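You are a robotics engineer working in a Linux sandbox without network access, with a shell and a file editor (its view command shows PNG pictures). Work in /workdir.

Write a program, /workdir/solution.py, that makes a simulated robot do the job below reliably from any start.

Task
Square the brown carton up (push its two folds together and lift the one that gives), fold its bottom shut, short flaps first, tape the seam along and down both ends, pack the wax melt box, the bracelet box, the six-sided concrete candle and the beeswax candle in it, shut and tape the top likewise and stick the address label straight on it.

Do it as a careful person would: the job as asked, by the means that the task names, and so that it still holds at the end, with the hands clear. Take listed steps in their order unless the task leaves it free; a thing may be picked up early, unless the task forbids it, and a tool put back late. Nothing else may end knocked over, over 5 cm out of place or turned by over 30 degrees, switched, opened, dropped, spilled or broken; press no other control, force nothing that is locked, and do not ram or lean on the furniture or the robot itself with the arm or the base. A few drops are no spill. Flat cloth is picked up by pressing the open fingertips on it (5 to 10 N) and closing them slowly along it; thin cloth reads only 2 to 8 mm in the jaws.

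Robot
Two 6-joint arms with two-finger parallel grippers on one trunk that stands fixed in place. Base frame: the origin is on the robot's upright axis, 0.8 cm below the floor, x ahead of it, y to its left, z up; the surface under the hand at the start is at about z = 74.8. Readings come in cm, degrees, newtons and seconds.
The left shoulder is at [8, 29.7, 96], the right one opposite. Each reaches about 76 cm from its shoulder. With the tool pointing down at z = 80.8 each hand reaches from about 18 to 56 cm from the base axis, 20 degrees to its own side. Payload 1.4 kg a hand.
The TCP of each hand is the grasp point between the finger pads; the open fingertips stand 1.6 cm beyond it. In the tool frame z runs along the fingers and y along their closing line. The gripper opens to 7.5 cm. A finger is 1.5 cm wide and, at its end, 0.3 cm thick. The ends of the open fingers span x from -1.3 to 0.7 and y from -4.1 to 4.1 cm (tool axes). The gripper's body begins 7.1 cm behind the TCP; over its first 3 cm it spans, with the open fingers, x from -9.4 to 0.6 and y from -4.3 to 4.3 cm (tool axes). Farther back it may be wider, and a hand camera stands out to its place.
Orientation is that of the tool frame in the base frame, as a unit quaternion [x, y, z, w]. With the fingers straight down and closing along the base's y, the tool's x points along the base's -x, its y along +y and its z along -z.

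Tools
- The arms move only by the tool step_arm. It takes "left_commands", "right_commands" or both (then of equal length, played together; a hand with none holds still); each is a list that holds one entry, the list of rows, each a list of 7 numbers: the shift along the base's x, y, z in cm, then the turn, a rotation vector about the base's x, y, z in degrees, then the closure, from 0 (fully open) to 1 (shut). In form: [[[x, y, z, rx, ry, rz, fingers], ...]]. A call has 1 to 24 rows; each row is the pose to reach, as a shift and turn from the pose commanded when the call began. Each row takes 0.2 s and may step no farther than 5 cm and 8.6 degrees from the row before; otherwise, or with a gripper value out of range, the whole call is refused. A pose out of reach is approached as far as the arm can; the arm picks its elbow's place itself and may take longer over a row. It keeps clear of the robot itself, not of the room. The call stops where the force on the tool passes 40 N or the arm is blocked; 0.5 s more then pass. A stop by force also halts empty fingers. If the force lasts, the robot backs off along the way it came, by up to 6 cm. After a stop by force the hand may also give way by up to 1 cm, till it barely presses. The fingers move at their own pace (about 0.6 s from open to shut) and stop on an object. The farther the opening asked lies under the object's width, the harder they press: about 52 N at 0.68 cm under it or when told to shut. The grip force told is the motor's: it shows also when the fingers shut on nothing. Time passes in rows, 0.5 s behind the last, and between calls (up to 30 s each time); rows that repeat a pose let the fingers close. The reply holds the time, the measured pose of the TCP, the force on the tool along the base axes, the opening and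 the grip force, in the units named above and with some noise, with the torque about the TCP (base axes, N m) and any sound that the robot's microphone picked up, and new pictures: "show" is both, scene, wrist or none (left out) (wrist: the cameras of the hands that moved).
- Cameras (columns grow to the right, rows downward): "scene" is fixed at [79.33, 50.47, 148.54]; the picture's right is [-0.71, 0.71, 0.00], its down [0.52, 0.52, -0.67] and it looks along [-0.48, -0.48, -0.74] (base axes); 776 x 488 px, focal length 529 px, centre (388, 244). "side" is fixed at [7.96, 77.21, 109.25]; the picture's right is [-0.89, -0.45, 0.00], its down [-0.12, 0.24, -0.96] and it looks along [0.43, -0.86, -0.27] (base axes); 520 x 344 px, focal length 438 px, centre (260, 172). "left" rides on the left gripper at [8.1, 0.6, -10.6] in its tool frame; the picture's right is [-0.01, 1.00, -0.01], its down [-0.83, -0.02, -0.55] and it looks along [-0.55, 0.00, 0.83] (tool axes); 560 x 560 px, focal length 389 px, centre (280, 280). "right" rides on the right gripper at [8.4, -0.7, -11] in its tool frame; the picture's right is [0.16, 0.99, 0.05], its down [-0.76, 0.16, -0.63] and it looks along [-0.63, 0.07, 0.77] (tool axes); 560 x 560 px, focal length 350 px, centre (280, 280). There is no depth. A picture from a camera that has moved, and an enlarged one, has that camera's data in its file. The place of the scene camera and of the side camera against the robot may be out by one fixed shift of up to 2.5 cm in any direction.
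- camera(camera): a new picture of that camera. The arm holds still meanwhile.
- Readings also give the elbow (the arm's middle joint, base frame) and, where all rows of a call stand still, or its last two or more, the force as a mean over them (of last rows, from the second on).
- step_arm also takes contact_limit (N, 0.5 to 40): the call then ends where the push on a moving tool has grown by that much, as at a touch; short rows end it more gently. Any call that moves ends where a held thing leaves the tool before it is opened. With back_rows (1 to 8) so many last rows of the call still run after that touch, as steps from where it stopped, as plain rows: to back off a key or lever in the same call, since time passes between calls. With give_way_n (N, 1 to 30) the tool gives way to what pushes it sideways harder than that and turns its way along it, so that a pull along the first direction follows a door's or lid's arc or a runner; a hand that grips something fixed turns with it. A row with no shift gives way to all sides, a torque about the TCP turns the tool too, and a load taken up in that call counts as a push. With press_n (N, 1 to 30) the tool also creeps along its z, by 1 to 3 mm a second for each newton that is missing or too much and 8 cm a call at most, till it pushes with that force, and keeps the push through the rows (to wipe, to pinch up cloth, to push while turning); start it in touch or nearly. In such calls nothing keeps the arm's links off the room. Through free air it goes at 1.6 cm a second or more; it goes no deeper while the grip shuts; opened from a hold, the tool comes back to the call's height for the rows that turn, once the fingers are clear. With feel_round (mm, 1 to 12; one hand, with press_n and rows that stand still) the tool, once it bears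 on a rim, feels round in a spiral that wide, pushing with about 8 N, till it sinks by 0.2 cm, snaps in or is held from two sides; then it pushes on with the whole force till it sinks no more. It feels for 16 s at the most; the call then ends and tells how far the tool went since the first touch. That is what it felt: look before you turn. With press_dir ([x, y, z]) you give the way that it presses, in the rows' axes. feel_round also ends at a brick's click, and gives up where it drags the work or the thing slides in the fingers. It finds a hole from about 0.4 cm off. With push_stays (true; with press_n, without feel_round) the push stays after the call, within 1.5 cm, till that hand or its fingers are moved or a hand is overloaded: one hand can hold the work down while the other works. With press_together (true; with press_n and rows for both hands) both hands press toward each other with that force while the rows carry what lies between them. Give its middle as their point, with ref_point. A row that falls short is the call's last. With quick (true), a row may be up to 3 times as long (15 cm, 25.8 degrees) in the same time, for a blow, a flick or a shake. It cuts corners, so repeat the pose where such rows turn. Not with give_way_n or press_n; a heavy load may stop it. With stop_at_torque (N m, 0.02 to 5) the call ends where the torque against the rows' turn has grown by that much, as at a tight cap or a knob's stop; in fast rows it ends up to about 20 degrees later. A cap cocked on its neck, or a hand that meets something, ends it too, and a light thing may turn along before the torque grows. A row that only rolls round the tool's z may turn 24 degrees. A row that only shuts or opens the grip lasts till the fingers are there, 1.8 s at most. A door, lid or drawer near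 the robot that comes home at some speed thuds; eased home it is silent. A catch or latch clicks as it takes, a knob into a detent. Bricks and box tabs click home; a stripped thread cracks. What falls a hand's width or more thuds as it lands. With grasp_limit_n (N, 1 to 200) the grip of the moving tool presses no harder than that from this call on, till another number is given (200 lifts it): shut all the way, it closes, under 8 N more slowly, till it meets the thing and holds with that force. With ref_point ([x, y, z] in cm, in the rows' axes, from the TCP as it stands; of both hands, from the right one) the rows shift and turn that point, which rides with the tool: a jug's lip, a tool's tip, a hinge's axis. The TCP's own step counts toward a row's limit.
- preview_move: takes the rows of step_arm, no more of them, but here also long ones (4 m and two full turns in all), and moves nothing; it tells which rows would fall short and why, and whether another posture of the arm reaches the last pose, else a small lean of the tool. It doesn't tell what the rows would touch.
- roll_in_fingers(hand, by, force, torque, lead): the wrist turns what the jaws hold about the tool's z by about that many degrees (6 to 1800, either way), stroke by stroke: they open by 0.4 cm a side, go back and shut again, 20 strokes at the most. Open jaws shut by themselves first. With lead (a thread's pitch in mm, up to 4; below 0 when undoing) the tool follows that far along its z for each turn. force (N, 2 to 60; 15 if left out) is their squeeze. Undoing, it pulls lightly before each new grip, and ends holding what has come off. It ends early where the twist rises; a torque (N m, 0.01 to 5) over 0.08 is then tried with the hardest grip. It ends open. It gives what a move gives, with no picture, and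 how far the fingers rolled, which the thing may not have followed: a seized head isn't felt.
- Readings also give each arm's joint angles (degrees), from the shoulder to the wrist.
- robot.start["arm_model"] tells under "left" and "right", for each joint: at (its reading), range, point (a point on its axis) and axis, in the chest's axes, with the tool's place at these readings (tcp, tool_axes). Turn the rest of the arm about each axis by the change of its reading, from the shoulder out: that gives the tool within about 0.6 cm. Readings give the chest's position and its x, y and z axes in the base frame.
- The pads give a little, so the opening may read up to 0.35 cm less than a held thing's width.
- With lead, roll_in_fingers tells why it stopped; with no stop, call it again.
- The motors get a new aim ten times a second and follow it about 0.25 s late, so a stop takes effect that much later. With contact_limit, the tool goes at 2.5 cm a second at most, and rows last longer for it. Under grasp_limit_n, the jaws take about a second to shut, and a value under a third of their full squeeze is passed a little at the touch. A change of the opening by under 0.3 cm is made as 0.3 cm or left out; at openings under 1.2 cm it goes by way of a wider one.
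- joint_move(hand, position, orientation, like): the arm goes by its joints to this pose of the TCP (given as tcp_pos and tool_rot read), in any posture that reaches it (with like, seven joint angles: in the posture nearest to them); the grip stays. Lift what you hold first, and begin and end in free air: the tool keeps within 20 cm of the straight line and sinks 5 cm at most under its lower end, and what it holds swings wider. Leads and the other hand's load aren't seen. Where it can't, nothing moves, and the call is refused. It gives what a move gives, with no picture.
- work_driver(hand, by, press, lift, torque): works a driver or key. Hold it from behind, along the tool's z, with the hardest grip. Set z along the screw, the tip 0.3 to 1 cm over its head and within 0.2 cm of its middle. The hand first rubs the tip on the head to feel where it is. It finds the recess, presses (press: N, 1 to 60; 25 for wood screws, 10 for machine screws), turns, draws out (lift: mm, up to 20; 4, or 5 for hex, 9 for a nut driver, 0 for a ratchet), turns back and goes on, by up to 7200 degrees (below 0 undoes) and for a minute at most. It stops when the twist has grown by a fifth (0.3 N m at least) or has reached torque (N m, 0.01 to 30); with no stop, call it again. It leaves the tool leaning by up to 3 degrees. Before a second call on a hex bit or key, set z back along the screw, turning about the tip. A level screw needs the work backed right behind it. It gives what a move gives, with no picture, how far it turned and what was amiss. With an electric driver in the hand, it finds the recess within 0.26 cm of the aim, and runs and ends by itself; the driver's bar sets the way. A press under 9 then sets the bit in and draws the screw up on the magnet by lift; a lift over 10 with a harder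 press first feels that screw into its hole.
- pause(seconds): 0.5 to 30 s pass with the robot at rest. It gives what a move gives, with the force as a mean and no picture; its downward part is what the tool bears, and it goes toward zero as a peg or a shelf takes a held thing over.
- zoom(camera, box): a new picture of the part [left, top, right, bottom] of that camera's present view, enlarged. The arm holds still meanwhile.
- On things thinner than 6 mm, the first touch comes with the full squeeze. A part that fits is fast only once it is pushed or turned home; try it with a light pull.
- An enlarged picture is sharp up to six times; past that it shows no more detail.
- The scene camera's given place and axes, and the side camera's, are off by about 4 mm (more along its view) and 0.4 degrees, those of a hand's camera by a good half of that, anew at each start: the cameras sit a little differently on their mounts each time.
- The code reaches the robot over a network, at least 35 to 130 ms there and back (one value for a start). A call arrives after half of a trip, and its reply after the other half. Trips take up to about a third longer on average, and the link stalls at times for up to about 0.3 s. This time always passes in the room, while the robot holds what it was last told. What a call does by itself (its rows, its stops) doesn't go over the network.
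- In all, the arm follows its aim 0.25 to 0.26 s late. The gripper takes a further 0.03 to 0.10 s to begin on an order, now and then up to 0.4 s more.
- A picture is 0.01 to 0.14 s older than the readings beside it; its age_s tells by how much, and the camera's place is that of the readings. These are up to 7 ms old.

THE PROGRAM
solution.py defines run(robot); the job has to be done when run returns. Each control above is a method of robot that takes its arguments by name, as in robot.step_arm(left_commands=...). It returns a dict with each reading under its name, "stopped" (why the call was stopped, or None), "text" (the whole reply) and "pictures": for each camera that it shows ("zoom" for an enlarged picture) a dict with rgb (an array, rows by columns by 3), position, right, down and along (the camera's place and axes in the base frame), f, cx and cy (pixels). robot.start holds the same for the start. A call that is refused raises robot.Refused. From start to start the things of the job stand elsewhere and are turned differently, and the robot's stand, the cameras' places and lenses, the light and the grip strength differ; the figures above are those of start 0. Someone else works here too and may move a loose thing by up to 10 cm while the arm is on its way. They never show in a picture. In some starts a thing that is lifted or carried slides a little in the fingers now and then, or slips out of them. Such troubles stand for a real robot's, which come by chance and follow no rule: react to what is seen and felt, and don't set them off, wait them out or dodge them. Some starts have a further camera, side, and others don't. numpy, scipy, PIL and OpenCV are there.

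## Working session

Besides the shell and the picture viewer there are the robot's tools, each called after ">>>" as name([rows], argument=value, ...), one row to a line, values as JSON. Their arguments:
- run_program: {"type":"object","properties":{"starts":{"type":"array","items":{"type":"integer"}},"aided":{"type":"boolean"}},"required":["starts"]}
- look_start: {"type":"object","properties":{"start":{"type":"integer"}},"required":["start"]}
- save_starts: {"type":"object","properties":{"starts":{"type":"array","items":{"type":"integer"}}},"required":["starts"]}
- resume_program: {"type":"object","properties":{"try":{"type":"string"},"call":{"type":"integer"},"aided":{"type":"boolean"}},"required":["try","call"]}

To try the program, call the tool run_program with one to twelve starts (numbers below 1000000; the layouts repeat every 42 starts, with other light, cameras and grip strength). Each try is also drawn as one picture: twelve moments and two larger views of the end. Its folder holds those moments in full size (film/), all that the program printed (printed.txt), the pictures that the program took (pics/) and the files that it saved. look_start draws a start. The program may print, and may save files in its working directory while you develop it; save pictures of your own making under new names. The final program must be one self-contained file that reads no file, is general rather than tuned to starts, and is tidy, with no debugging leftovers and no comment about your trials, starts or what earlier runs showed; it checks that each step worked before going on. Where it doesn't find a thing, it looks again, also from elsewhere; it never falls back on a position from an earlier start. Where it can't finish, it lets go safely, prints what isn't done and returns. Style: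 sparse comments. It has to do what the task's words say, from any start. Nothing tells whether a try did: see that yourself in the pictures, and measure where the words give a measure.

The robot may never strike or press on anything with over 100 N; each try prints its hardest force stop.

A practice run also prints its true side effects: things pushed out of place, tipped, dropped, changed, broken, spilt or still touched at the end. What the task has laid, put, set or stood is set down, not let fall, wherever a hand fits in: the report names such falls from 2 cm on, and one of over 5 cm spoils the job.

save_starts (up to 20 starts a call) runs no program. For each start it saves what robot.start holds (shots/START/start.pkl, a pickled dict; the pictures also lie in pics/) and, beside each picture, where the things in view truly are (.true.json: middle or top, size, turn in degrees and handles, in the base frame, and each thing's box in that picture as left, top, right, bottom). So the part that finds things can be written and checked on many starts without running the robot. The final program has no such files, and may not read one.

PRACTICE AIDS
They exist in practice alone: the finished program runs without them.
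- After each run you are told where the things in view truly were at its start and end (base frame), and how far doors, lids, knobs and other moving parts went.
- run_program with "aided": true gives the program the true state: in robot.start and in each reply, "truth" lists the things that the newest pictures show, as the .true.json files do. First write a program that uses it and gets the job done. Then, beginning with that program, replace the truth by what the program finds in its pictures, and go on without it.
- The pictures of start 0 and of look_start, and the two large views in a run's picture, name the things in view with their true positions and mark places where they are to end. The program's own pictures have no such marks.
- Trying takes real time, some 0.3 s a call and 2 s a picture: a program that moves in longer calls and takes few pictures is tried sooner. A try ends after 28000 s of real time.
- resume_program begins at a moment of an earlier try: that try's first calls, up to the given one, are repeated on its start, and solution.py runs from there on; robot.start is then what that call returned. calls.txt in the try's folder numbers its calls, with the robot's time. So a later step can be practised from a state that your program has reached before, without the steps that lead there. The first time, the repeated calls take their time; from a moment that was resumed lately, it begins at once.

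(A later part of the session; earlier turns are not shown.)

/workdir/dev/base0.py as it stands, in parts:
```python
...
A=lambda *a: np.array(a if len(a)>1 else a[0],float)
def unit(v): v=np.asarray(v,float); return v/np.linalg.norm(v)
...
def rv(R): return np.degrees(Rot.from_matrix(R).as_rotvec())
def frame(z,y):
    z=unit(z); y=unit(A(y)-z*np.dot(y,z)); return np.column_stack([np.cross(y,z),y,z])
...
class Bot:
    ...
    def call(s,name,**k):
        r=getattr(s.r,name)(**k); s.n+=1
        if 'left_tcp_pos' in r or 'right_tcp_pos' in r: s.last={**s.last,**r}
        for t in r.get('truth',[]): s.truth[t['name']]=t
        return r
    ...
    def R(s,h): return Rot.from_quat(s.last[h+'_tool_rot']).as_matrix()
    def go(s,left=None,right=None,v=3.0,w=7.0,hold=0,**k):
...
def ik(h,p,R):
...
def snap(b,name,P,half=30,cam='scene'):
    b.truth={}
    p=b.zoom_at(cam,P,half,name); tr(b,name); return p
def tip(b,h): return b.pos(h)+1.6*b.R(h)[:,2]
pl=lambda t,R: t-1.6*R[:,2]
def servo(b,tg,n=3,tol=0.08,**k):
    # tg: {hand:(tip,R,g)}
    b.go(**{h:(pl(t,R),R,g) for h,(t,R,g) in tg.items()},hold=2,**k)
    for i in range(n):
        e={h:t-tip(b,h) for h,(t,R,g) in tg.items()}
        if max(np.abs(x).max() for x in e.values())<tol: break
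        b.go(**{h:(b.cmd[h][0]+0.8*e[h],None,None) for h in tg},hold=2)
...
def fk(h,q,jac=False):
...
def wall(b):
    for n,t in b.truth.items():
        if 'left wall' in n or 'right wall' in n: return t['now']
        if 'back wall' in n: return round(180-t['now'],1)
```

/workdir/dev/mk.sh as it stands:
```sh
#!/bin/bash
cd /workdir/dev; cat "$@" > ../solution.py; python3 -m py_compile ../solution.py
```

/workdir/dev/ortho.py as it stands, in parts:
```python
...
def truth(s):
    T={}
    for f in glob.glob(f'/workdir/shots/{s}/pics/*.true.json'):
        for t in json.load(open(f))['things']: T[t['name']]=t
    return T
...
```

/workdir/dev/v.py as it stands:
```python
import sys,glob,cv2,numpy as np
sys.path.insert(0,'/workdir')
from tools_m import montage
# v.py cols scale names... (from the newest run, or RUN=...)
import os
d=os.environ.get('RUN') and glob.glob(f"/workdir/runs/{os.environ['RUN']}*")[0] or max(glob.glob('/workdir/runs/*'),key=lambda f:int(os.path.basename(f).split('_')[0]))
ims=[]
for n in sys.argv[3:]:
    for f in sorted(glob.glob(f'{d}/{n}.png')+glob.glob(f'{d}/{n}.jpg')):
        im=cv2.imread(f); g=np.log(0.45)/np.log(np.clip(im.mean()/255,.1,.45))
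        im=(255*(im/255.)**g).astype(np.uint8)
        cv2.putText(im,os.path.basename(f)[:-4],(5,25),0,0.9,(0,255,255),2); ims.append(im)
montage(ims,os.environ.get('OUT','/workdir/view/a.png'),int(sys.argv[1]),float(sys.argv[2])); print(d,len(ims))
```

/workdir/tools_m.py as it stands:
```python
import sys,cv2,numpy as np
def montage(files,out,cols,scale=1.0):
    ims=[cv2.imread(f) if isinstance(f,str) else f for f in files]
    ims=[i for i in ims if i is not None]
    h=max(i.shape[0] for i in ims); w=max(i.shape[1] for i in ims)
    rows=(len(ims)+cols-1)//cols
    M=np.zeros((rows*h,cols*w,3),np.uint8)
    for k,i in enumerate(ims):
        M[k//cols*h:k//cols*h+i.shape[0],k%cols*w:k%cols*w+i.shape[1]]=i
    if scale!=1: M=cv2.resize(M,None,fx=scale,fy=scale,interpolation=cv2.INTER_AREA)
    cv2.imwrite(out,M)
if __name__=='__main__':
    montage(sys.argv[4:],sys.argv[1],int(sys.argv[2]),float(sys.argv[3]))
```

```bash
cd /workdir/dev && cat >> base0.py <<'E'
KP=A(280,200,200,14,14,11)
def loaded(h,t,R,F):
    p=pl(t,R); q,m=ik(h,p,R); J=fk(h,q,True)
    tau=J.T@np.r_[F,np.cross(t-p,F)/100]
    return fk(h,q+np.degrees(tau/KP))
cs=lambda d: np.cos(np.radians(d)); sn=lambda d: np.sin(np.radians(d))
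def load(f):
    L=[]
    with open(f,'rb') as g:
        while 1:
            try: L.append(pickle.load(g))
            except EOFError: return L
E
cat > e2.py <<'E'
def run(robot):
    b=Bot(robot)
    T=b.truth; C=T['brown carton']; c=A(C['centre']); zt=C['foot_top_z'][0]
    u=A(np.cos(np.radians(C['yaw'])),np.sin(np.radians(C['yaw'])),0); a=np.cross(Z,u)
    c[2]=zt
    Rt=lambda t: frame(-Z*np.cos(np.radians(t))+u*np.sin(np.radians(t)),-u)
    RL=Rt(30);RR=Rt(-25)
    b.go(right=(pl(c+u*27+10*Z,RR),RR,1),left=(pl(c-u*12+10*Z,RL),RL,1))
    def st(F): print(F,wall(b),b.truth['brown carton']['centre'],b.truth['brown carton']['tilt'],(tip(b,'left')-c).round(1),(tip(b,'right')-c).round(1),rv(b.R('left')@RL.T)[0].round(),rv(b.R('right')@RR.T)[0].round(),b.last['left_contact_force'],b.last['right_contact_force'])
    for hl,hr in ((0,.7),(0,.4),(-.1,.1)):
        c=A(b.truth['brown carton']['centre']);c[2]=zt
        b.go(left=(pl(c-u*12.5+1.5*Z,RL),RL,None),right=(pl(c+u*27.5+1.5*Z,RR),RR,None),v=1,hold=2)
        servo(b,{'left':(c-u*11.3+hl*Z,RL,1),'right':(c+u*26.2+hr*Z,RR,1)})
        for F,lift in ((0,0),(4,0),(7,0),(7,1.5),(10,1.5),(13,1.5),(16,1.5),(19,1.5),(22,1.5),(25,1.5)):
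            b.go(left=(*loaded('left',c-u*10.6+(hl+lift*.2)*Z,RL,u*F),1),right=(*loaded('right',c+u*25.6+(lift+hr)*Z,RR,-u*F),1),v=.6,hold=2)
            st(F)
            if wall(b)>4: break
        if wall(b)>4: break
        b.go(left=(pl(c-u*10.7,RL),RL,None),right=(pl(c+u*25.7+.3*Z,RR),RR,None),v=1,hold=2)
    def arc(th,F):
        d=u*cs(th)+Z*sn(th); g=unit(21*u+15*d)
        b.go(left=(*loaded('left',c-u*10.6+hl*Z,RL,u*F),1),right=(*loaded('right',c+u*10.5+15*d+.2*Z,RR,-g*F),1),v=1,hold=2); st((th,F))
    for th,F in ((14,F*.7),(22,8),(35,5),(50,4),(65,3),(80,3),(90,3)): arc(th,F)
    snap(b,'s1',c+u*7+5*Z)
    print('CALL',b.n)
    for th in (80,70,60,50,40): arc(th,0)
    for th in (55,70,85,95): arc(th,3)
    RL=Rt(58)
    for th in (105,115,125): arc(th,3)
    snap(b,'s2',c+u*7+5*Z)
    for th in (115,100,85,70,55): arc(th,0)
    b.call('pause',seconds=10); st(0)
    snap(b,'s3',c+u*7+5*Z)
E
./mk.sh base0.py e2.py
```

```text
(no output)
```

>>> run_program(starts=[14], aided=true)

```text
start 14: the program ran to its end; ended at 70 s after 41 calls; force stops 0; side effects: none; picture: runs/011_start14/film.png
truly, at the start (base frame, cm): brown carton middle [35.3, 4.8, 74.8], turned -86.0 degrees; wax melt box middle [58.3, 13.4, 75.8], turned -3.0 degrees; brown carton inside top [30.6, 4.4, 82.4], turned -86.0 degrees; bracelet box middle [45.9, 27.5, 76.0], turned 102.0 degrees; six-sided concrete candle middle [31.4, 29.8, 76.7], turned 82.0 degrees; beeswax candle middle [39.4, 43.0, 78.3], turned 68.0 degrees; address label middle [41.3, -48.3, 82.1], turned -92.0 degrees; brown carton back bottom flap middle [27.3, -10.8, 75.7], turned to 0.0 degrees (shut 90.0, open 0.0); brown carton back wall middle [36.4, -10.2, 75.7],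 turned to 178.0 degrees (shut 90.0, open 0.0); brown carton front bottom flap middle [26.2, 4.1, 74.8], turned to 0.0 degrees (shut 90.0, open 0.0); brown carton left bottom flap middle [26.4, 7.2, 75.4], turned to 0.0 degrees (shut 90.0, open 0.0); brown carton left wall middle [35.1, 7.8, 75.4], turned to 2.0 degrees (shut 90.0, open 0.0); brown carton back top flap middle [45.5, -9.5, 75.7], turned to 0.0 degrees (shut 90.0, open 0.0); brown carton right top flap middle [45.3, -12.6, 75.0], turned to -0.0 degrees (shut 90.0, open 0.0); brown carton left top flap middle [43.9, 8.4, 75.4], turned to 0.0 degrees (shut 90.0, open 0.0); brown carton front top flap middle [44.5, 5.4, 74.8], turned to 0.0 degrees (shut 90.0, open 0.0)
truly, at the end (base frame, cm): brown carton middle [35.4, 4.6, 74.8], turned -87.0 degrees; wax melt box middle [58.3, 13.4, 75.8], turned -3.0 degrees; brown carton inside top [30.7, 4.4, 82.4], turned -87.0 degrees; bracelet box middle [45.9, 27.5, 76.0], turned 102.0 degrees; six-sided concrete candle middle [31.4, 29.8, 76.7], turned 82.0 degrees; beeswax candle middle [39.4, 43.0, 78.3], turned 68.0 degrees; address label middle [41.3, -48.3, 82.1], turned -92.0 degrees; brown carton left wall middle [35.1, 11.4, 81.5], turned to 59.4 degrees (shut 90.0, open 0.0); brown carton right wall middle [36.1, -9.9, 81.3], turned to 59.4 degrees (shut 90.0, open 0.0); brown carton left bottom flap middle [26.3, 11.0, 81.5], turned to 0.0 degrees (shut 90.0, open 0.0); brown carton back wall middle [35.8, -3.0, 88.1], turned to 120.6 degrees (shut 90.0, open 0.0); brown carton left top flap middle [43.8, 11.8, 81.5], turned to 1.4 degrees (shut 90.0, open 0.0); brown carton right top flap middle [44.8, -9.4, 81.3], turned to -0.0 degrees (shut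 90.0, open 0.0); brown carton right bottom flap middle [27.4, -10.3, 81.3], turned to -0.0 degrees (shut 90.0, open 0.0); brown carton back top flap middle [44.9, -2.6, 88.1], turned to -0.6 degrees (shut 90.0, open 0.0); brown carton back bottom flap middle [26.7, -3.5, 88.1], turned to 0.0 degrees (shut 90.0, open 0.0)
truly, parts that move: brown carton back bottom flap turns from 90 (shut) to 0 (open) degrees: 0 at the start, 0 to 0 on the way, 0 at the end; brown carton back wall turns from 90 (shut) to 0 (open) degrees: 178 at the start, 51 to 178 on the way, 120.6 at the end; brown carton front bottom flap turns from 90 (shut) to 0 (open) degrees: 0 at the start, 0 to 0.3 on the way, 0.3 at the end; brown carton left bottom flap turns from 90 (shut) to 0 (open) degrees: 0 at the start, 0 to 0 on the way, 0 at the end; brown carton left wall turns from 90 (shut) to 0 (open) degrees: 2 at the start, 2 to 129 on the way, 59.4 at the end; brown carton back top flap turns from 90 (shut) to 0 (open) degrees: 0 at the start, -0.6 to 0 on the way, -0.6 at the end; brown carton right top flap turns from 90 (shut) to 0 (open) degrees: -0 at the start, -0 to -0 on the way, -0 at the end; brown carton left top flap turns from 90 (shut) to 0 (open) degrees: 0 at the start, 0 to 3.8 on the way, 1.4 at the end
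 15. ] 1.0 0.0 [-4.6, 3.5, 1.6] [-6.3, -4.4, -0.5]
(90, 3) 91.1 [35.4, 4.9, 74.9] 1 [-0.7 10.8 -0.1] [  0.4 -10.6  15.2] 1.0 0.0 [-4.4, 2.8, 0.8] [-6.1, -5.7, -0.5]
21 s1 t=30.7 C[35.4, 4.9, 74.9] y-87.0 t1 bbfk=0 bwk=89 fbf=0 lbf=0 ltf=0 lw=91 rbf=-0 rtf=-0 rw=91
CALL 21
(80, 0) 81.7 [35.4, 4.8, 74.8] 0 [-0.9 10.8 -0.2] [  0.9 -13.   15. ] 1.0 -0.0 [-2.2, 0.1, -2.1] [3.8, 1.3, 1.4]
(70, 0) 70.5 [35.4, 4.8, 74.8] 0 [-0.9 10.8 -0.2] [  1.  -15.7  14.2] 1.0 -1.0 [-2.0, 2.2, -1.6] [6.0, 0.6, 1.8]
(60, 0) 60.0 [35.4, 4.9, 74.9] 0 [-0.9 10.8 -0.2] [  1.2 -18.2  13.2] 1.0 -1.0 [-2.2, 1.1, -2.0] [2.1, 0.3, 1.4]
(50, 0) 49.6 [35.4, 4.9, 74.9] 1 [-0.9 10.8 -0.2] [  1.3 -20.3  11.8] 1.0 -1.0 [-1.5, 1.4, -1.0] [-0.2, 1.0, 1.6]
(40, 0) 41.4 [35.4, 4.7, 74.8] 0 [-0.9 10.8 -0.2] [  1.3 -22.1  10. ] 1.0 -1.0 [-2.1, -0.7, -0.9] [-0.4, 1.3, 1.7]
(55, 3) 54.0 [35.4, 4.9, 74.8] 0 [-0.8 10.8 -0.1] [  1.2 -19.3  12.2] 1.0 -0.0 [-4.1, 3.9, -0.2] [-0.4, -3.8, 0.6]
(70, 3) 70.6 [35.4, 4.9, 74.8] 0 [-0.8 10.8 -0.1] [  1.  -15.6  14.2] 1.0 0.0 [-4.3, 4.2, 1.0] [1.4, -2.7, 2.4]
(85, 3) 87.2 [35.4, 4.7, 74.9] 1 [-0.8 10.7 -0.1] [  0.7 -11.6  15.2] 1.0 1.0 [-3.2, 3.3, 0.3] [-2.9, -3.7, 0.7]
(95, 3) 96.6 [35.4, 4.7, 74.9] 1 [-0.7 10.7 -0. ] [ 0.4 -9.3 15.2] 1.0 0.0 [-1.9, 2.9, 0.3] [-6.2, -6.8, 0.0]
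(105, 3) 105.7 [35.2, 5.2, 74.9] 1 [-0.6 10.8 -0.1] [ 0.3 -6.5 14.8] 1.0 1.0 [-3.0, 1.2, 4.3] [-1.9, -3.1, 1.7]
(115, 3) 116.0 [35.2, 5.2, 74.9] 1 [-0.6 10.7 -0.1] [ 0.1 -4.  13.9] 1.0 1.0 [-3.9, 0.1, 3.2] [-5.5, -4.7, 1.3]
(125, 3) 128.9 [35.1, 4.6, 75.2] 3 [-0.6 10.7  0. ] [-0.3 -2.1 12.5] 0.0 -0.0 [-1.7, 2.7, 2.6] [-8.0, -8.6, 0.9]
34 s2 t=50.9 C[35.1, 4.6, 75.2] y-88.0 t3 bbfk=0 btfk=-1 bwk=51 lbf=0 ltf=4 lw=129 rbf=-0 rtf=-0 rw=129
(115, 0) 118.2 [35.4, 4.7, 74.8] 0 [-0.7 10.7 -0.1] [ 0.3 -3.9 13.7] 0.0 -0.0 [-0.9, 0.0, 0.7] [5.3, 3.2, -1.5]
(100, 0) 102.9 [35.4, 4.7, 74.8] 0 [-0.7 10.7 -0.1] [ 0.9 -7.6 14.9] 0.0 0.0 [0.1, -0.1, 0.6] [6.0, 4.4, 1.0]
(85, 0) 87.3 [35.4, 4.7, 74.8] 0 [-0.7 10.7 -0.1] [  1.1 -11.6  15.2] 0.0 0.0 [-0.2, -0.2, 0.9] [7.2, 2.6, 1.6]
(70, 0) 71.9 [35.4, 4.7, 74.8] 0 [-0.7 10.7 -0.1] [  1.2 -15.5  14.4] 0.0 0.0 [-0.2, 0.4, 1.2] [7.3, 1.9, 2.2]
(55, 0) 59.4 [35.4, 4.6, 74.8] 0 [-0.7 10.7 -0.1] [  1.4 -19.1  12.7] 0.0 -1.0 [-0.8, -0.4, 1.3] [0.4, 0.3, 3.3]
0 59.4 [35.4, 4.6, 74.8] 0 [-0.7 10.7 -0.1] [  1.4 -19.1  12.7] 0.0 -1.0 [-0.4, 0.0, 0.5] [-1.1, 0.6, 1.8]
41 s3 t=70.2 C[35.4, 4.6, 74.8] y-87.0 t0 bbfk=0 btfk=-1 bwk=121 lbf=0 ltf=1 lw=59 rbf=-0 rtf=-0 rw=59
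```

```bash
cd /workdir; head -n -24 runs/011*/printed.txt; python3 dev/v.py 3 0.6 's?'
```

```text
0 2.0 [35.3, 4.8, 74.8] 0 [-0.9 10.7 -0. ] [  1.6 -25.8   0.7] 0.0 -0.0 [1.8, 0.4, 0.2] [3.2, -1.5, -1.4]
4 2.0 [35.4, 4.7, 74.8] 0 [-0.8 10.4  0. ] [  1.5 -25.5   0.7] -0.0 0.0 [-1.7, 3.1, 0.8] [1.2, -2.6, -0.4]
7 2.0 [35.5, 4.7, 74.8] 0 [-0.8 10.3  0.1] [  1.6 -25.4   0.8] -0.0 0.0 [-1.7, 5.5, -0.8] [-0.6, -5.9, 0.4]
7 2.0 [35.6, 4.7, 75.2] 2 [-0.7 10.3  0.2] [  1.7 -25.3   2. ] -0.0 1.0 [1.7, 5.5, -4.8] [1.2, -6.1, -3.9]
10 2.0 [35.6, 4.7, 75.3] 2 [-0.6 10.3  0.3] [  1.7 -25.3   2.1] -1.0 1.0 [-1.5, 7.1, -5.5] [2.4, -8.1, -3.9]
13 2.0 [35.7, 4.7, 75.4] 2 [-0.5 10.3  0.3] [  1.6 -25.2   2.2] -1.0 1.0 [-0.3, 8.7, -4.1] [5.3, -10.9, -2.9]
16 8.6 [35.7, 4.7, 75.0] 1 [-0.5 10.2  0.5] [  1.7 -25.1   2.3] -1.0 1.0 [4.6, 12.1, -4.7] [-2.3, -14.0, 0.0]
(14, 11.2) 11.2 [35.6, 4.8, 75.0] 1 [-0.7 10.4  0.2] [  1.7 -24.9   3.5] -1.0 1.0 [-0.6, 10.7, -0.8] [1.9, -12.0, -2.3]
(22, 8) 11.2 [35.6, 5.0, 75.4] 4 [-0.7 10.6 -0. ] [  1.8 -24.5   5.5] 0.0 0.0 [2.6, 8.4, -0.3] [0.9, -10.0, -1.9]
(35, 5) 11.3 [35.6, 5.2, 76.2] 8 [-0.8 10.8 -0.1] [  1.8 -23.9   8. ] 1.0 -3.0 [-4.7, 7.0, 4.3] [1.1, -9.9, -1.6]
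(50, 4) 46.4 [35.6, 5.1, 74.8] 0 [-0.7 10.9 -0.1] [  1.5 -20.5  11. ] 1.0 -1.0 [0.0, 4.9, 1.3] [0.8, -5.4, -1.5]
(65, 3) 62.7 [35.6, 5.1, 74.8] 0 [-0.7 11.  -0.2] [  1.3 -17.2  13.5] 1.0 -1.0 [-3.9, 3.1, 1.6] [1.8, -4.2, -1.1]
/workdir/runs/011_start14 3
```

View /workdir/view/a.png

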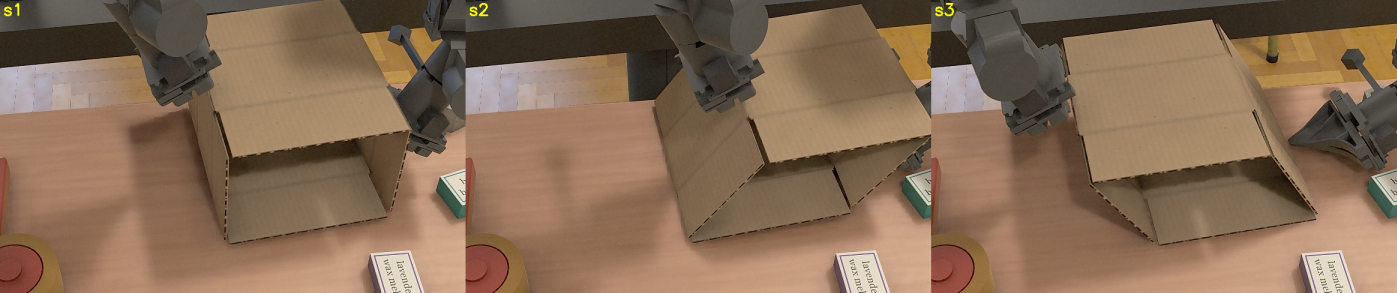

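```bash
cd /workdir/dev && cat >> base0.py <<'E'
def resume(robot,run,n):
    import glob
    b=Bot(robot)
    L=[x for x in load(glob.glob(f'/workdir/runs/{run}*/log.pkl')[0]) if x[0]<=n]
    b.cmd=L[-1][1]; b.n=n
    for x in L:
        b.last={**x[2],**b.last} if x is L[-1] else b.last
    b.truth={**{t['name']:t for x in L for t in x[2].get('truth',[])},**b.truth}
    s=int(glob.glob(f'/workdir/runs/{run}*')[0].split('start')[-1])
    st=pickle.load(open(f'/workdir/shots/{s}/start.pkl','rb')); b.cams=st['pictures']; b.r.start['pictures']=st['pictures']
    return b
E
cat > e3.py <<'E'
def run(robot):
    b=resume(robot,'011',41)
    T=b.truth; C=T['brown carton']; c=A(C['centre']); zt=C['foot_top_z'][0]
    u=A(np.cos(np.radians(C['yaw'])),np.sin(np.radians(C['yaw'])),0); a=np.cross(Z,u)
    c[2]=zt; hl=0
    Rt=lambda t: frame(-Z*np.cos(np.radians(t))+u*np.sin(np.radians(t)),-u)
    RL=Rt(58);RR=Rt(-25)
    def st(F): print(F,wall(b),b.truth['brown carton']['centre'],b.truth['brown carton']['tilt'],(tip(b,'right')-c).round(1),b.last['right_contact_force'])
    def arc(th,F,sh=0,pr=True,left=True):
        d=u*cs(th)+Z*sn(th); g=unit(21*u+15*d) if left else unit(d+(u*sn(th)-Z*cs(th))*.4)
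        k=dict(left=(*loaded('left',c-u*(10.6-sh)+hl*Z,RL,u*F),1)) if left else {}
        b.go(**k,right=(*loaded('right',c+u*(10.5+sh)+15*d+.2*Z,RR,-g*F),1),v=1.5,hold=2 if pr else 0)
        if pr: st((th,F))
    for th in (70,90,105,120): arc(th,3,pr=th==120)
    b.call('pause',seconds=30);b.call('pause',seconds=30)
    for th in (105,90,75,65,55): arc(th,0,pr=th<70)
    for th in (70,90): arc(th,3,pr=False)
    arc(105,3,sh=8)
    c=c+u*8
    b.go(left=(b.cmd['left'][0]-u*12+Z*8,None,None))
    b.go(left=(b.cmd['left'][0]+Z*15,None,None))
    for th in (115,130,145,160,170,175): arc(th,4,left=False)
    snap(b,'s1',c+u*7+5*Z)
    for th in (160,140,120,105,95,85,75,65): arc(th,0,left=False,pr=th<110)
    snap(b,'s2',c+u*7+5*Z)
    b.call('pause',seconds=30); st(0)
E
./mk.sh base0.py e3.py
```

```text
(no output)
```

>>> resume_program(try="011_start14", call=41, aided=true)

```text
start 14: the program ran to its end; ended at 202 s after 33 calls; force stops 3, the hardest at 54 N; side effects: none; picture: runs/012_start14/film.png
truly, at the start (base frame, cm): brown carton middle [35.3, 4.8, 74.8], turned -86.0 degrees; wax melt box middle [58.3, 13.4, 75.8], turned -3.0 degrees; brown carton inside top [30.6, 4.4, 82.4], turned -86.0 degrees; bracelet box middle [45.9, 27.5, 76.0], turned 102.0 degrees; six-sided concrete candle middle [31.4, 29.8, 76.7], turned 82.0 degrees; beeswax candle middle [39.4, 43.0, 78.3], turned 68.0 degrees; address label middle [41.3, -48.3, 82.1], turned -92.0 degrees; brown carton back bottom flap middle [27.3, -10.8, 75.7], turned to 0.0 degrees (shut 90.0, open 0.0); brown carton back wall middle [36.4, -10.2, 75.7], turned to 178.0 degrees (shut 90.0, open 0.0); brown carton front bottom flap middle [26.2, 4.1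, 74.8], turned to 0.0 degrees (shut 90.0, open 0.0); brown carton left bottom flap middle [26.4, 7.2, 75.4], turned to 0.0 degrees (shut 90.0, open 0.0); brown carton left wall middle [35.1, 7.8, 75.4], turned to 2.0 degrees (shut 90.0, open 0.0); brown carton back top flap middle [45.5, -9.5, 75.7], turned to 0.0 degrees (shut 90.0, open 0.0); brown carton right top flap middle [45.3, -12.6, 75.0], turned to -0.0 degrees (shut 90.0, open 0.0); brown carton left top flap middle [43.9, 8.4, 75.4], turned to 0.0 degrees (shut 90.0, open 0.0); brown carton front top flap middle [44.5, 5.4, 74.8], turned to 0.0 degrees (shut 90.0, open 0.0)
truly, at the end (base frame, cm): brown carton middle [34.6, 8.3, 74.8], turned -90.0 degrees; wax melt box middle [58.3, 13.4, 75.8], turned -3.0 degrees; brown carton inside top [29.9, 8.3, 82.4], turned -90.0 degrees; bracelet box middle [45.9, 27.5, 76.0], turned 102.0 degrees; six-sided concrete candle middle [31.4, 29.8, 76.7], turned 82.0 degrees; beeswax candle middle [39.4, 43.0, 78.3], turned 68.0 degrees; address label middle [41.3, -48.3, 82.1], turned -92.0 degrees; brown carton back wall middle [34.6, 8.5, 90.1], turned to 89.2 degrees (shut 90.0, open 0.0); brown carton left wall middle [34.6, 19.1, 82.5], turned to 90.8 degrees (shut 90.0, open 0.0); brown carton back bottom flap middle [25.5, 8.5, 90.1], turned to 0.0 degrees (shut 90.0, open 0.0); brown carton back top flap middle [43.8, 8.5, 90.2], turned to -0.5 degrees (shut 90.0, open 0.0); brown carton left bottom flap middle [25.9, 19.1, 82.5], turned to -0.0 degrees (shut 90.0, open 0.0); brown carton left top flap middle [43.4, 19.0, 82.5], turned to 1.1 degrees (shut 90.0, open 0.0); brown carton right wall middle [34.6, -2.3, 82.5], turned to 90.8 degrees (shut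 90.0, open 0.0); brown carton right top flap middle [43.4, -2.3, 82.4], turned to 0.0 degrees (shut 90.0, open 0.0); red tape gun middle [48.9, -31.2, 77.5], turned -2.0 degrees
truly, parts that move: brown carton back bottom flap turns from 90 (shut) to 0 (open) degrees: 0 at the start, 0 to 0 on the way, 0 at the end; brown carton back wall turns from 90 (shut) to 0 (open) degrees: 178 at the start, 45 to 178 on the way, 89.2 at the end; brown carton front bottom flap turns from 90 (shut) to 0 (open) degrees: 0 at the start, 0 to 0.5 on the way, 0.4 at the end; brown carton left bottom flap turns from 90 (shut) to 0 (open) degrees: 0 at the start, 0 to 0 on the way, -0 at the end; brown carton left wall turns from 90 (shut) to 0 (open) degrees: 2 at the start, 2 to 135 on the way, 90.8 at the end; brown carton back top flap turns from 90 (shut) to 0 (open) degrees: 0 at the start, -0.6 to 0 on the way, -0.5 at the end; brown carton right top flap turns from 90 (shut) to 0 (open) degrees: -0 at the start, -0 to -0 on the way, 0 at the end; brown carton left top flap turns from 90 (shut) to 0 (open) degrees: 0 at the start, 0 to 3.8 on the way, 1.1 at the end
(120, 3) 122.7 [35.1, 4.2, 74.8] 0 [-0.1 -3.  13.1] [-7.6, -6.1, 0.4]
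(65, 0) 66.9 [35.3, 4.3, 74.8] 0 [  0.8 -16.8  13.8] [6.2, 1.0, 4.4]
(55, 0) 58.2 [35.3, 4.4, 74.8] 0 [  0.8 -19.2  12.6] [-0.7, -0.1, 2.9]
(105, 3) 110.1 [35.6, -3.3, 75.3] 3 [  0.9 -14.3  14.6] [2.5, 0.5, 0.6]
(115, 4) 115.5 [35.5, -3.2, 74.8] 0 [-0.1 -4.2 13.8] [-5.9, -1.6, 4.1]
(130, 4) 129.4 [35.5, -3.1, 74.8] 0 [-0.5 -1.7 11.3] [-2.4, -2.8, 1.9]
(145, 4) 135.0 [35.2, -0.5, 74.8] 0 [-0.9  1.5  9.8] [0.9, -6.3, 21.3]
STOPPED stopped in row 4 (right hand): the force on the tool passed its limit at 45 N (the readings are from after the stop); the commanded pose is now the measured one
(160, 4) 134.4 [35.0, 2.7, 74.8] 0 [-1.1  4.1  9.5] [0.8, 1.1, 2.0]
STOPPED stopped in row 6 (right hand): the force on the tool passed its limit at 51 N (the readings are from after the stop); the commanded pose is now the measured one
(170, 4) 135.0 [34.7, 5.2, 74.8] 0 [-1.9  5.9  8.5] [2.4, -0.5, 3.5]
STOPPED stopped in row 6 (right hand): the force on the tool passed its limit at 54 N (the readings are from after the stop); the commanded pose is now the measured one
(175, 4) 135.0 [34.5, 7.2, 74.8] 0 [-2.   5.9  6.3] [2.8, 1.7, 5.0]
64 s1 t=160.3 C[34.5, 7.2, 74.8] y-91.0 t0 bbfk=0 btfk=-0 bwk=45 fbf=0 ftf=0 lw=135 rbf=0 rtf=0 rw=135
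(105, 0) 90.8 [34.6, 8.3, 74.8] 0 [ 0.2 -7.  14.8] [3.3, 1.1, -1.4]
(95, 0) 90.8 [34.6, 8.3, 74.8] 0 [ 0.4 -9.7 15.2] [6.9, 1.4, -0.1]
(85, 0) 90.8 [34.6, 8.3, 74.8] 0 [  0.4 -12.3  15.2] [7.1, 1.4, -0.2]
(75, 0) 90.8 [34.6, 8.3, 74.8] 0 [  0.6 -14.9  14.9] [0.3, 0.6, 0.3]
(65, 0) 90.8 [34.6, 8.3, 74.8] 0 [  0.8 -17.4  14.1] [-0.6, 1.5, 1.8]
73 s2 t=171.3 C[34.6, 8.3, 74.8] y-90.0 t0 bbfk=0 btfk=-0 bwk=89 lbf=-0 ltf=1 lw=91 rtf=0 rw=91
0 90.8 [34.6, 8.3, 74.8] 0 [  0.8 -17.4  14.1] [0.0, 0.9, 2.2]
```

```bash
cd /workdir/dev && cat > e3.py <<'E'
def run(robot):
    b=resume(robot,'011',21)
    T=b.truth; C=T['brown carton']; c=A(C['centre']); zt=C['foot_top_z'][0]
    u=A(np.cos(np.radians(C['yaw'])),np.sin(np.radians(C['yaw'])),0); a=np.cross(Z,u)
    c[2]=74.6; hl=0
    Rt=lambda t: frame(-Z*np.cos(np.radians(t))+u*np.sin(np.radians(t)),-u)
    RL=Rt(58);RR=Rt(-35)
    def st(F): print(F,wall(b),b.truth['brown carton']['centre'],b.truth['brown carton']['tilt'],(tip(b,'right')-c).round(1),b.last['right_contact_force'])
    b.go(right=(b.cmd['right'][0]+u*4+Z*4,None,None),v=3,hold=2); st('rel')
    b.go(right=(b.cmd['right'][0]+u*8,RR,None),left=(pl(c-u*10.8,RL),RL,1),v=2,hold=2); st('rel')
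    b.call('pause',seconds=5); st('p')
    for th in (90,100,110,120,130):
        P=lambda th: c+u*10.5+13*(u*cs(th)+Z*sn(th))+.35*(u*sn(th)-Z*cs(th))+.35*Z
        w=wall(b)
        b.go(right=[(pl(P(t),RR),RR,1) for t in np.linspace(w-8,th,6)],v=1.5,hold=2); st(th)
        b.go(right=[(pl(P(t)+u*1.5,RR),RR,1) for t in np.linspace(th,60,6)],v=3,hold=2); st('  rel')
        b.call('pause',seconds=10); st('   p')
E
./mk.sh base0.py e3.py
```

```text
(no output)
```

>>> resume_program(try="011_start14", call=21, aided=true)

```text
start 14: the program ran to its end; ended at 134 s after 20 calls; force stops 0; side effects: none; picture: runs/013_start14/film.png
truly, at the start (base frame, cm): brown carton middle [35.3, 4.8, 74.8], turned -86.0 degrees; wax melt box middle [58.3, 13.4, 75.8], turned -3.0 degrees; brown carton inside top [30.6, 4.4, 82.4], turned -86.0 degrees; bracelet box middle [45.9, 27.5, 76.0], turned 102.0 degrees; six-sided concrete candle middle [31.4, 29.8, 76.7], turned 82.0 degrees; beeswax candle middle [39.4, 43.0, 78.3], turned 68.0 degrees; address label middle [41.3, -48.3, 82.1], turned -92.0 degrees; brown carton back bottom flap middle [27.3, -10.8, 75.7], turned to 0.0 degrees (shut 90.0, open 0.0); brown carton back wall middle [36.4, -10.2, 75.7], turned to 178.0 degrees (shut 90.0, open 0.0); brown carton front bottom flap middle [26.2, 4.1, 74.8], turned to 0.0 degrees (shut 90.0, open 0.0); brown carton left bottom flap middle [26.4, 7.2, 75.4], turned to 0.0 degrees (shut 90.0, open 0.0); brown carton left wall middle [35.1, 7.8, 75.4], turned to 2.0 degrees (shut 90.0, open 0.0); brown carton back top flap middle [45.5, -9.5, 75.7], turned to 0.0 degrees (shut 90.0, open 0.0); brown carton right top flap middle [45.3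, -12.6, 75.0], turned to -0.0 degrees (shut 90.0, open 0.0); brown carton left top flap middle [43.9, 8.4, 75.4], turned to 0.0 degrees (shut 90.0, open 0.0); brown carton front top flap middle [44.5, 5.4, 74.8], turned to 0.0 degrees (shut 90.0, open 0.0)
truly, at the end (base frame, cm): brown carton middle [35.9, 1.8, 74.8], turned -79.0 degrees; wax melt box middle [58.3, 13.4, 75.8], turned -3.0 degrees; brown carton inside top [31.2, 0.9, 82.4], turned -79.0 degrees; bracelet box middle [45.9, 27.5, 76.0], turned 102.0 degrees; six-sided concrete candle middle [31.4, 29.8, 76.7], turned 82.0 degrees; beeswax candle middle [39.4, 43.0, 78.3], turned 68.0 degrees; address label middle [41.3, -48.3, 82.1], turned -92.0 degrees; brown carton back wall middle [38.6, -12.3, 79.4], turned to 163.6 degrees (shut 90.0, open 0.0); brown carton back bottom flap middle [29.7, -14.1, 79.4], turned to 0.0 degrees (shut 90.0, open 0.0); brown carton right wall middle [39.3, -15.6, 76.9], turned to 16.4 degrees (shut 90.0, open 0.0); brown carton left wall middle [35.2, 5.1, 77.3], turned to 16.4 degrees (shut 90.0, open 0.0); brown carton right bottom flap middle [30.7, -17.3, 76.9], turned to -0.0 degrees (shut 90.0, open 0.0); brown carton left top flap middle [43.8, 6.8, 77.3], turned to 0.0 degrees (shut 90.0, open 0.0); brown carton back top flap middle [47.6, -10.6, 79.4], turned to 0.0 degrees (shut 90.0, open 0.0); brown carton right top flap middle [47.9, -13.9, 76.9], turned to -0.0 degrees (shut 90.0, open 0.0); brown carton left bottom flap middle [26.6, 3.4, 77.3], turned to 0.0 degrees (shut 90.0, open 0.0)
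truly, parts that move: brown carton back bottom flap turns from 90 (shut) to 0 (open) degrees: 0 at the start, 0 to 0 on the way, 0 at the end; brown carton back wall turns from 90 (shut) to 0 (open) degrees: 178 at the start, 88.9 to 178 on the way, 163.6 at the end; brown carton front bottom flap turns from 90 (shut) to 0 (open) degrees: 0 at the start, 0 to 1.2 on the way, 1 at the end; brown carton left bottom flap turns from 90 (shut) to 0 (open) degrees: 0 at the start, 0 to 0 on the way, 0 at the end; brown carton left wall turns from 90 (shut) to 0 (open) degrees: 2 at the start, 2 to 91.1 on the way, 16.4 at the end; brown carton back top flap turns from 90 (shut) to 0 (open) degrees: 0 at the start, 0 to 0 on the way, 0 at the end; brown carton right top flap turns from 90 (shut) to 0 (open) degrees: -0 at the start, -0 to -0 on the way, -0 at the end; brown carton left top flap turns from 90 (shut) to 0 (open) degrees: 0 at the start, 0 to 0 on the way, 0 at the end
rel 32.6 [36.0, 1.4, 74.8] 0 [  1.1 -14.1  19. ] [-0.2, 0.9, -3.6]
rel 32.6 [36.0, 1.4, 74.8] 0 [  1.6 -22.   19.3] [2.8, 0.7, 1.2]
p 32.6 [36.0, 1.4, 74.8] 0 [  1.6 -21.9  19.3] [3.2, -0.1, 1.9]
90 21.3 [36.1, 1.9, 74.8] 0 [  0.2 -10.9  13.4] [-3.7, -1.7, 0.3]
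  rel 21.3 [36.1, 1.9, 74.8] 0 [  1.2 -18.9  11.5] [0.8, 1.2, 2.0]
   p 21.3 [36.1, 1.9, 74.8] 0 [  1.2 -18.9  11.5] [1.0, 0.4, 2.2]
100 18.5 [36.1, 1.9, 74.8] 0 [ 0.2 -8.6 13.3] [-6.4, -2.9, -0.2]
  rel 18.5 [36.1, 1.9, 74.8] 0 [  1.2 -18.8  11.5] [0.7, 0.7, 2.9]
   p 18.5 [36.1, 1.9, 74.8] 0 [  1.2 -18.8  11.5] [0.8, 0.6, 2.3]
110 17.7 [36.0, 1.9, 74.8] 0 [ 0.1 -6.5 12.8] [-5.6, -2.5, 1.4]
  rel 17.7 [36.0, 1.9, 74.8] 0 [  1.2 -18.8  11.4] [-1.6, 0.1, 2.9]
   p 17.7 [36.0, 1.9, 74.8] 0 [  1.2 -18.8  11.4] [-2.2, -0.6, 1.3]
120 17.0 [35.9, 1.8, 74.8] 0 [-0.1 -4.5 11.9] [-5.9, -3.9, 0.7]
  rel 17.0 [35.9, 1.8, 74.8] 0 [  1.2 -18.7  11.4] [-1.0, 0.0, 1.7]
   p 17.0 [35.9, 1.8, 74.8] 0 [  1.2 -18.7  11.4] [-0.4, 0.4, 2.4]
130 16.4 [35.9, 1.8, 74.8] 0 [-0.2 -2.6 10.6] [-6.2, -4.2, 0.6]
  rel 16.4 [35.9, 1.8, 74.8] 0 [  1.2 -18.9  11.5] [0.5, 0.2, 2.9]
   p 16.4 [35.9, 1.8, 74.8] 0 [  1.2 -18.9  11.5] [0.6, 0.2, 1.7]
```

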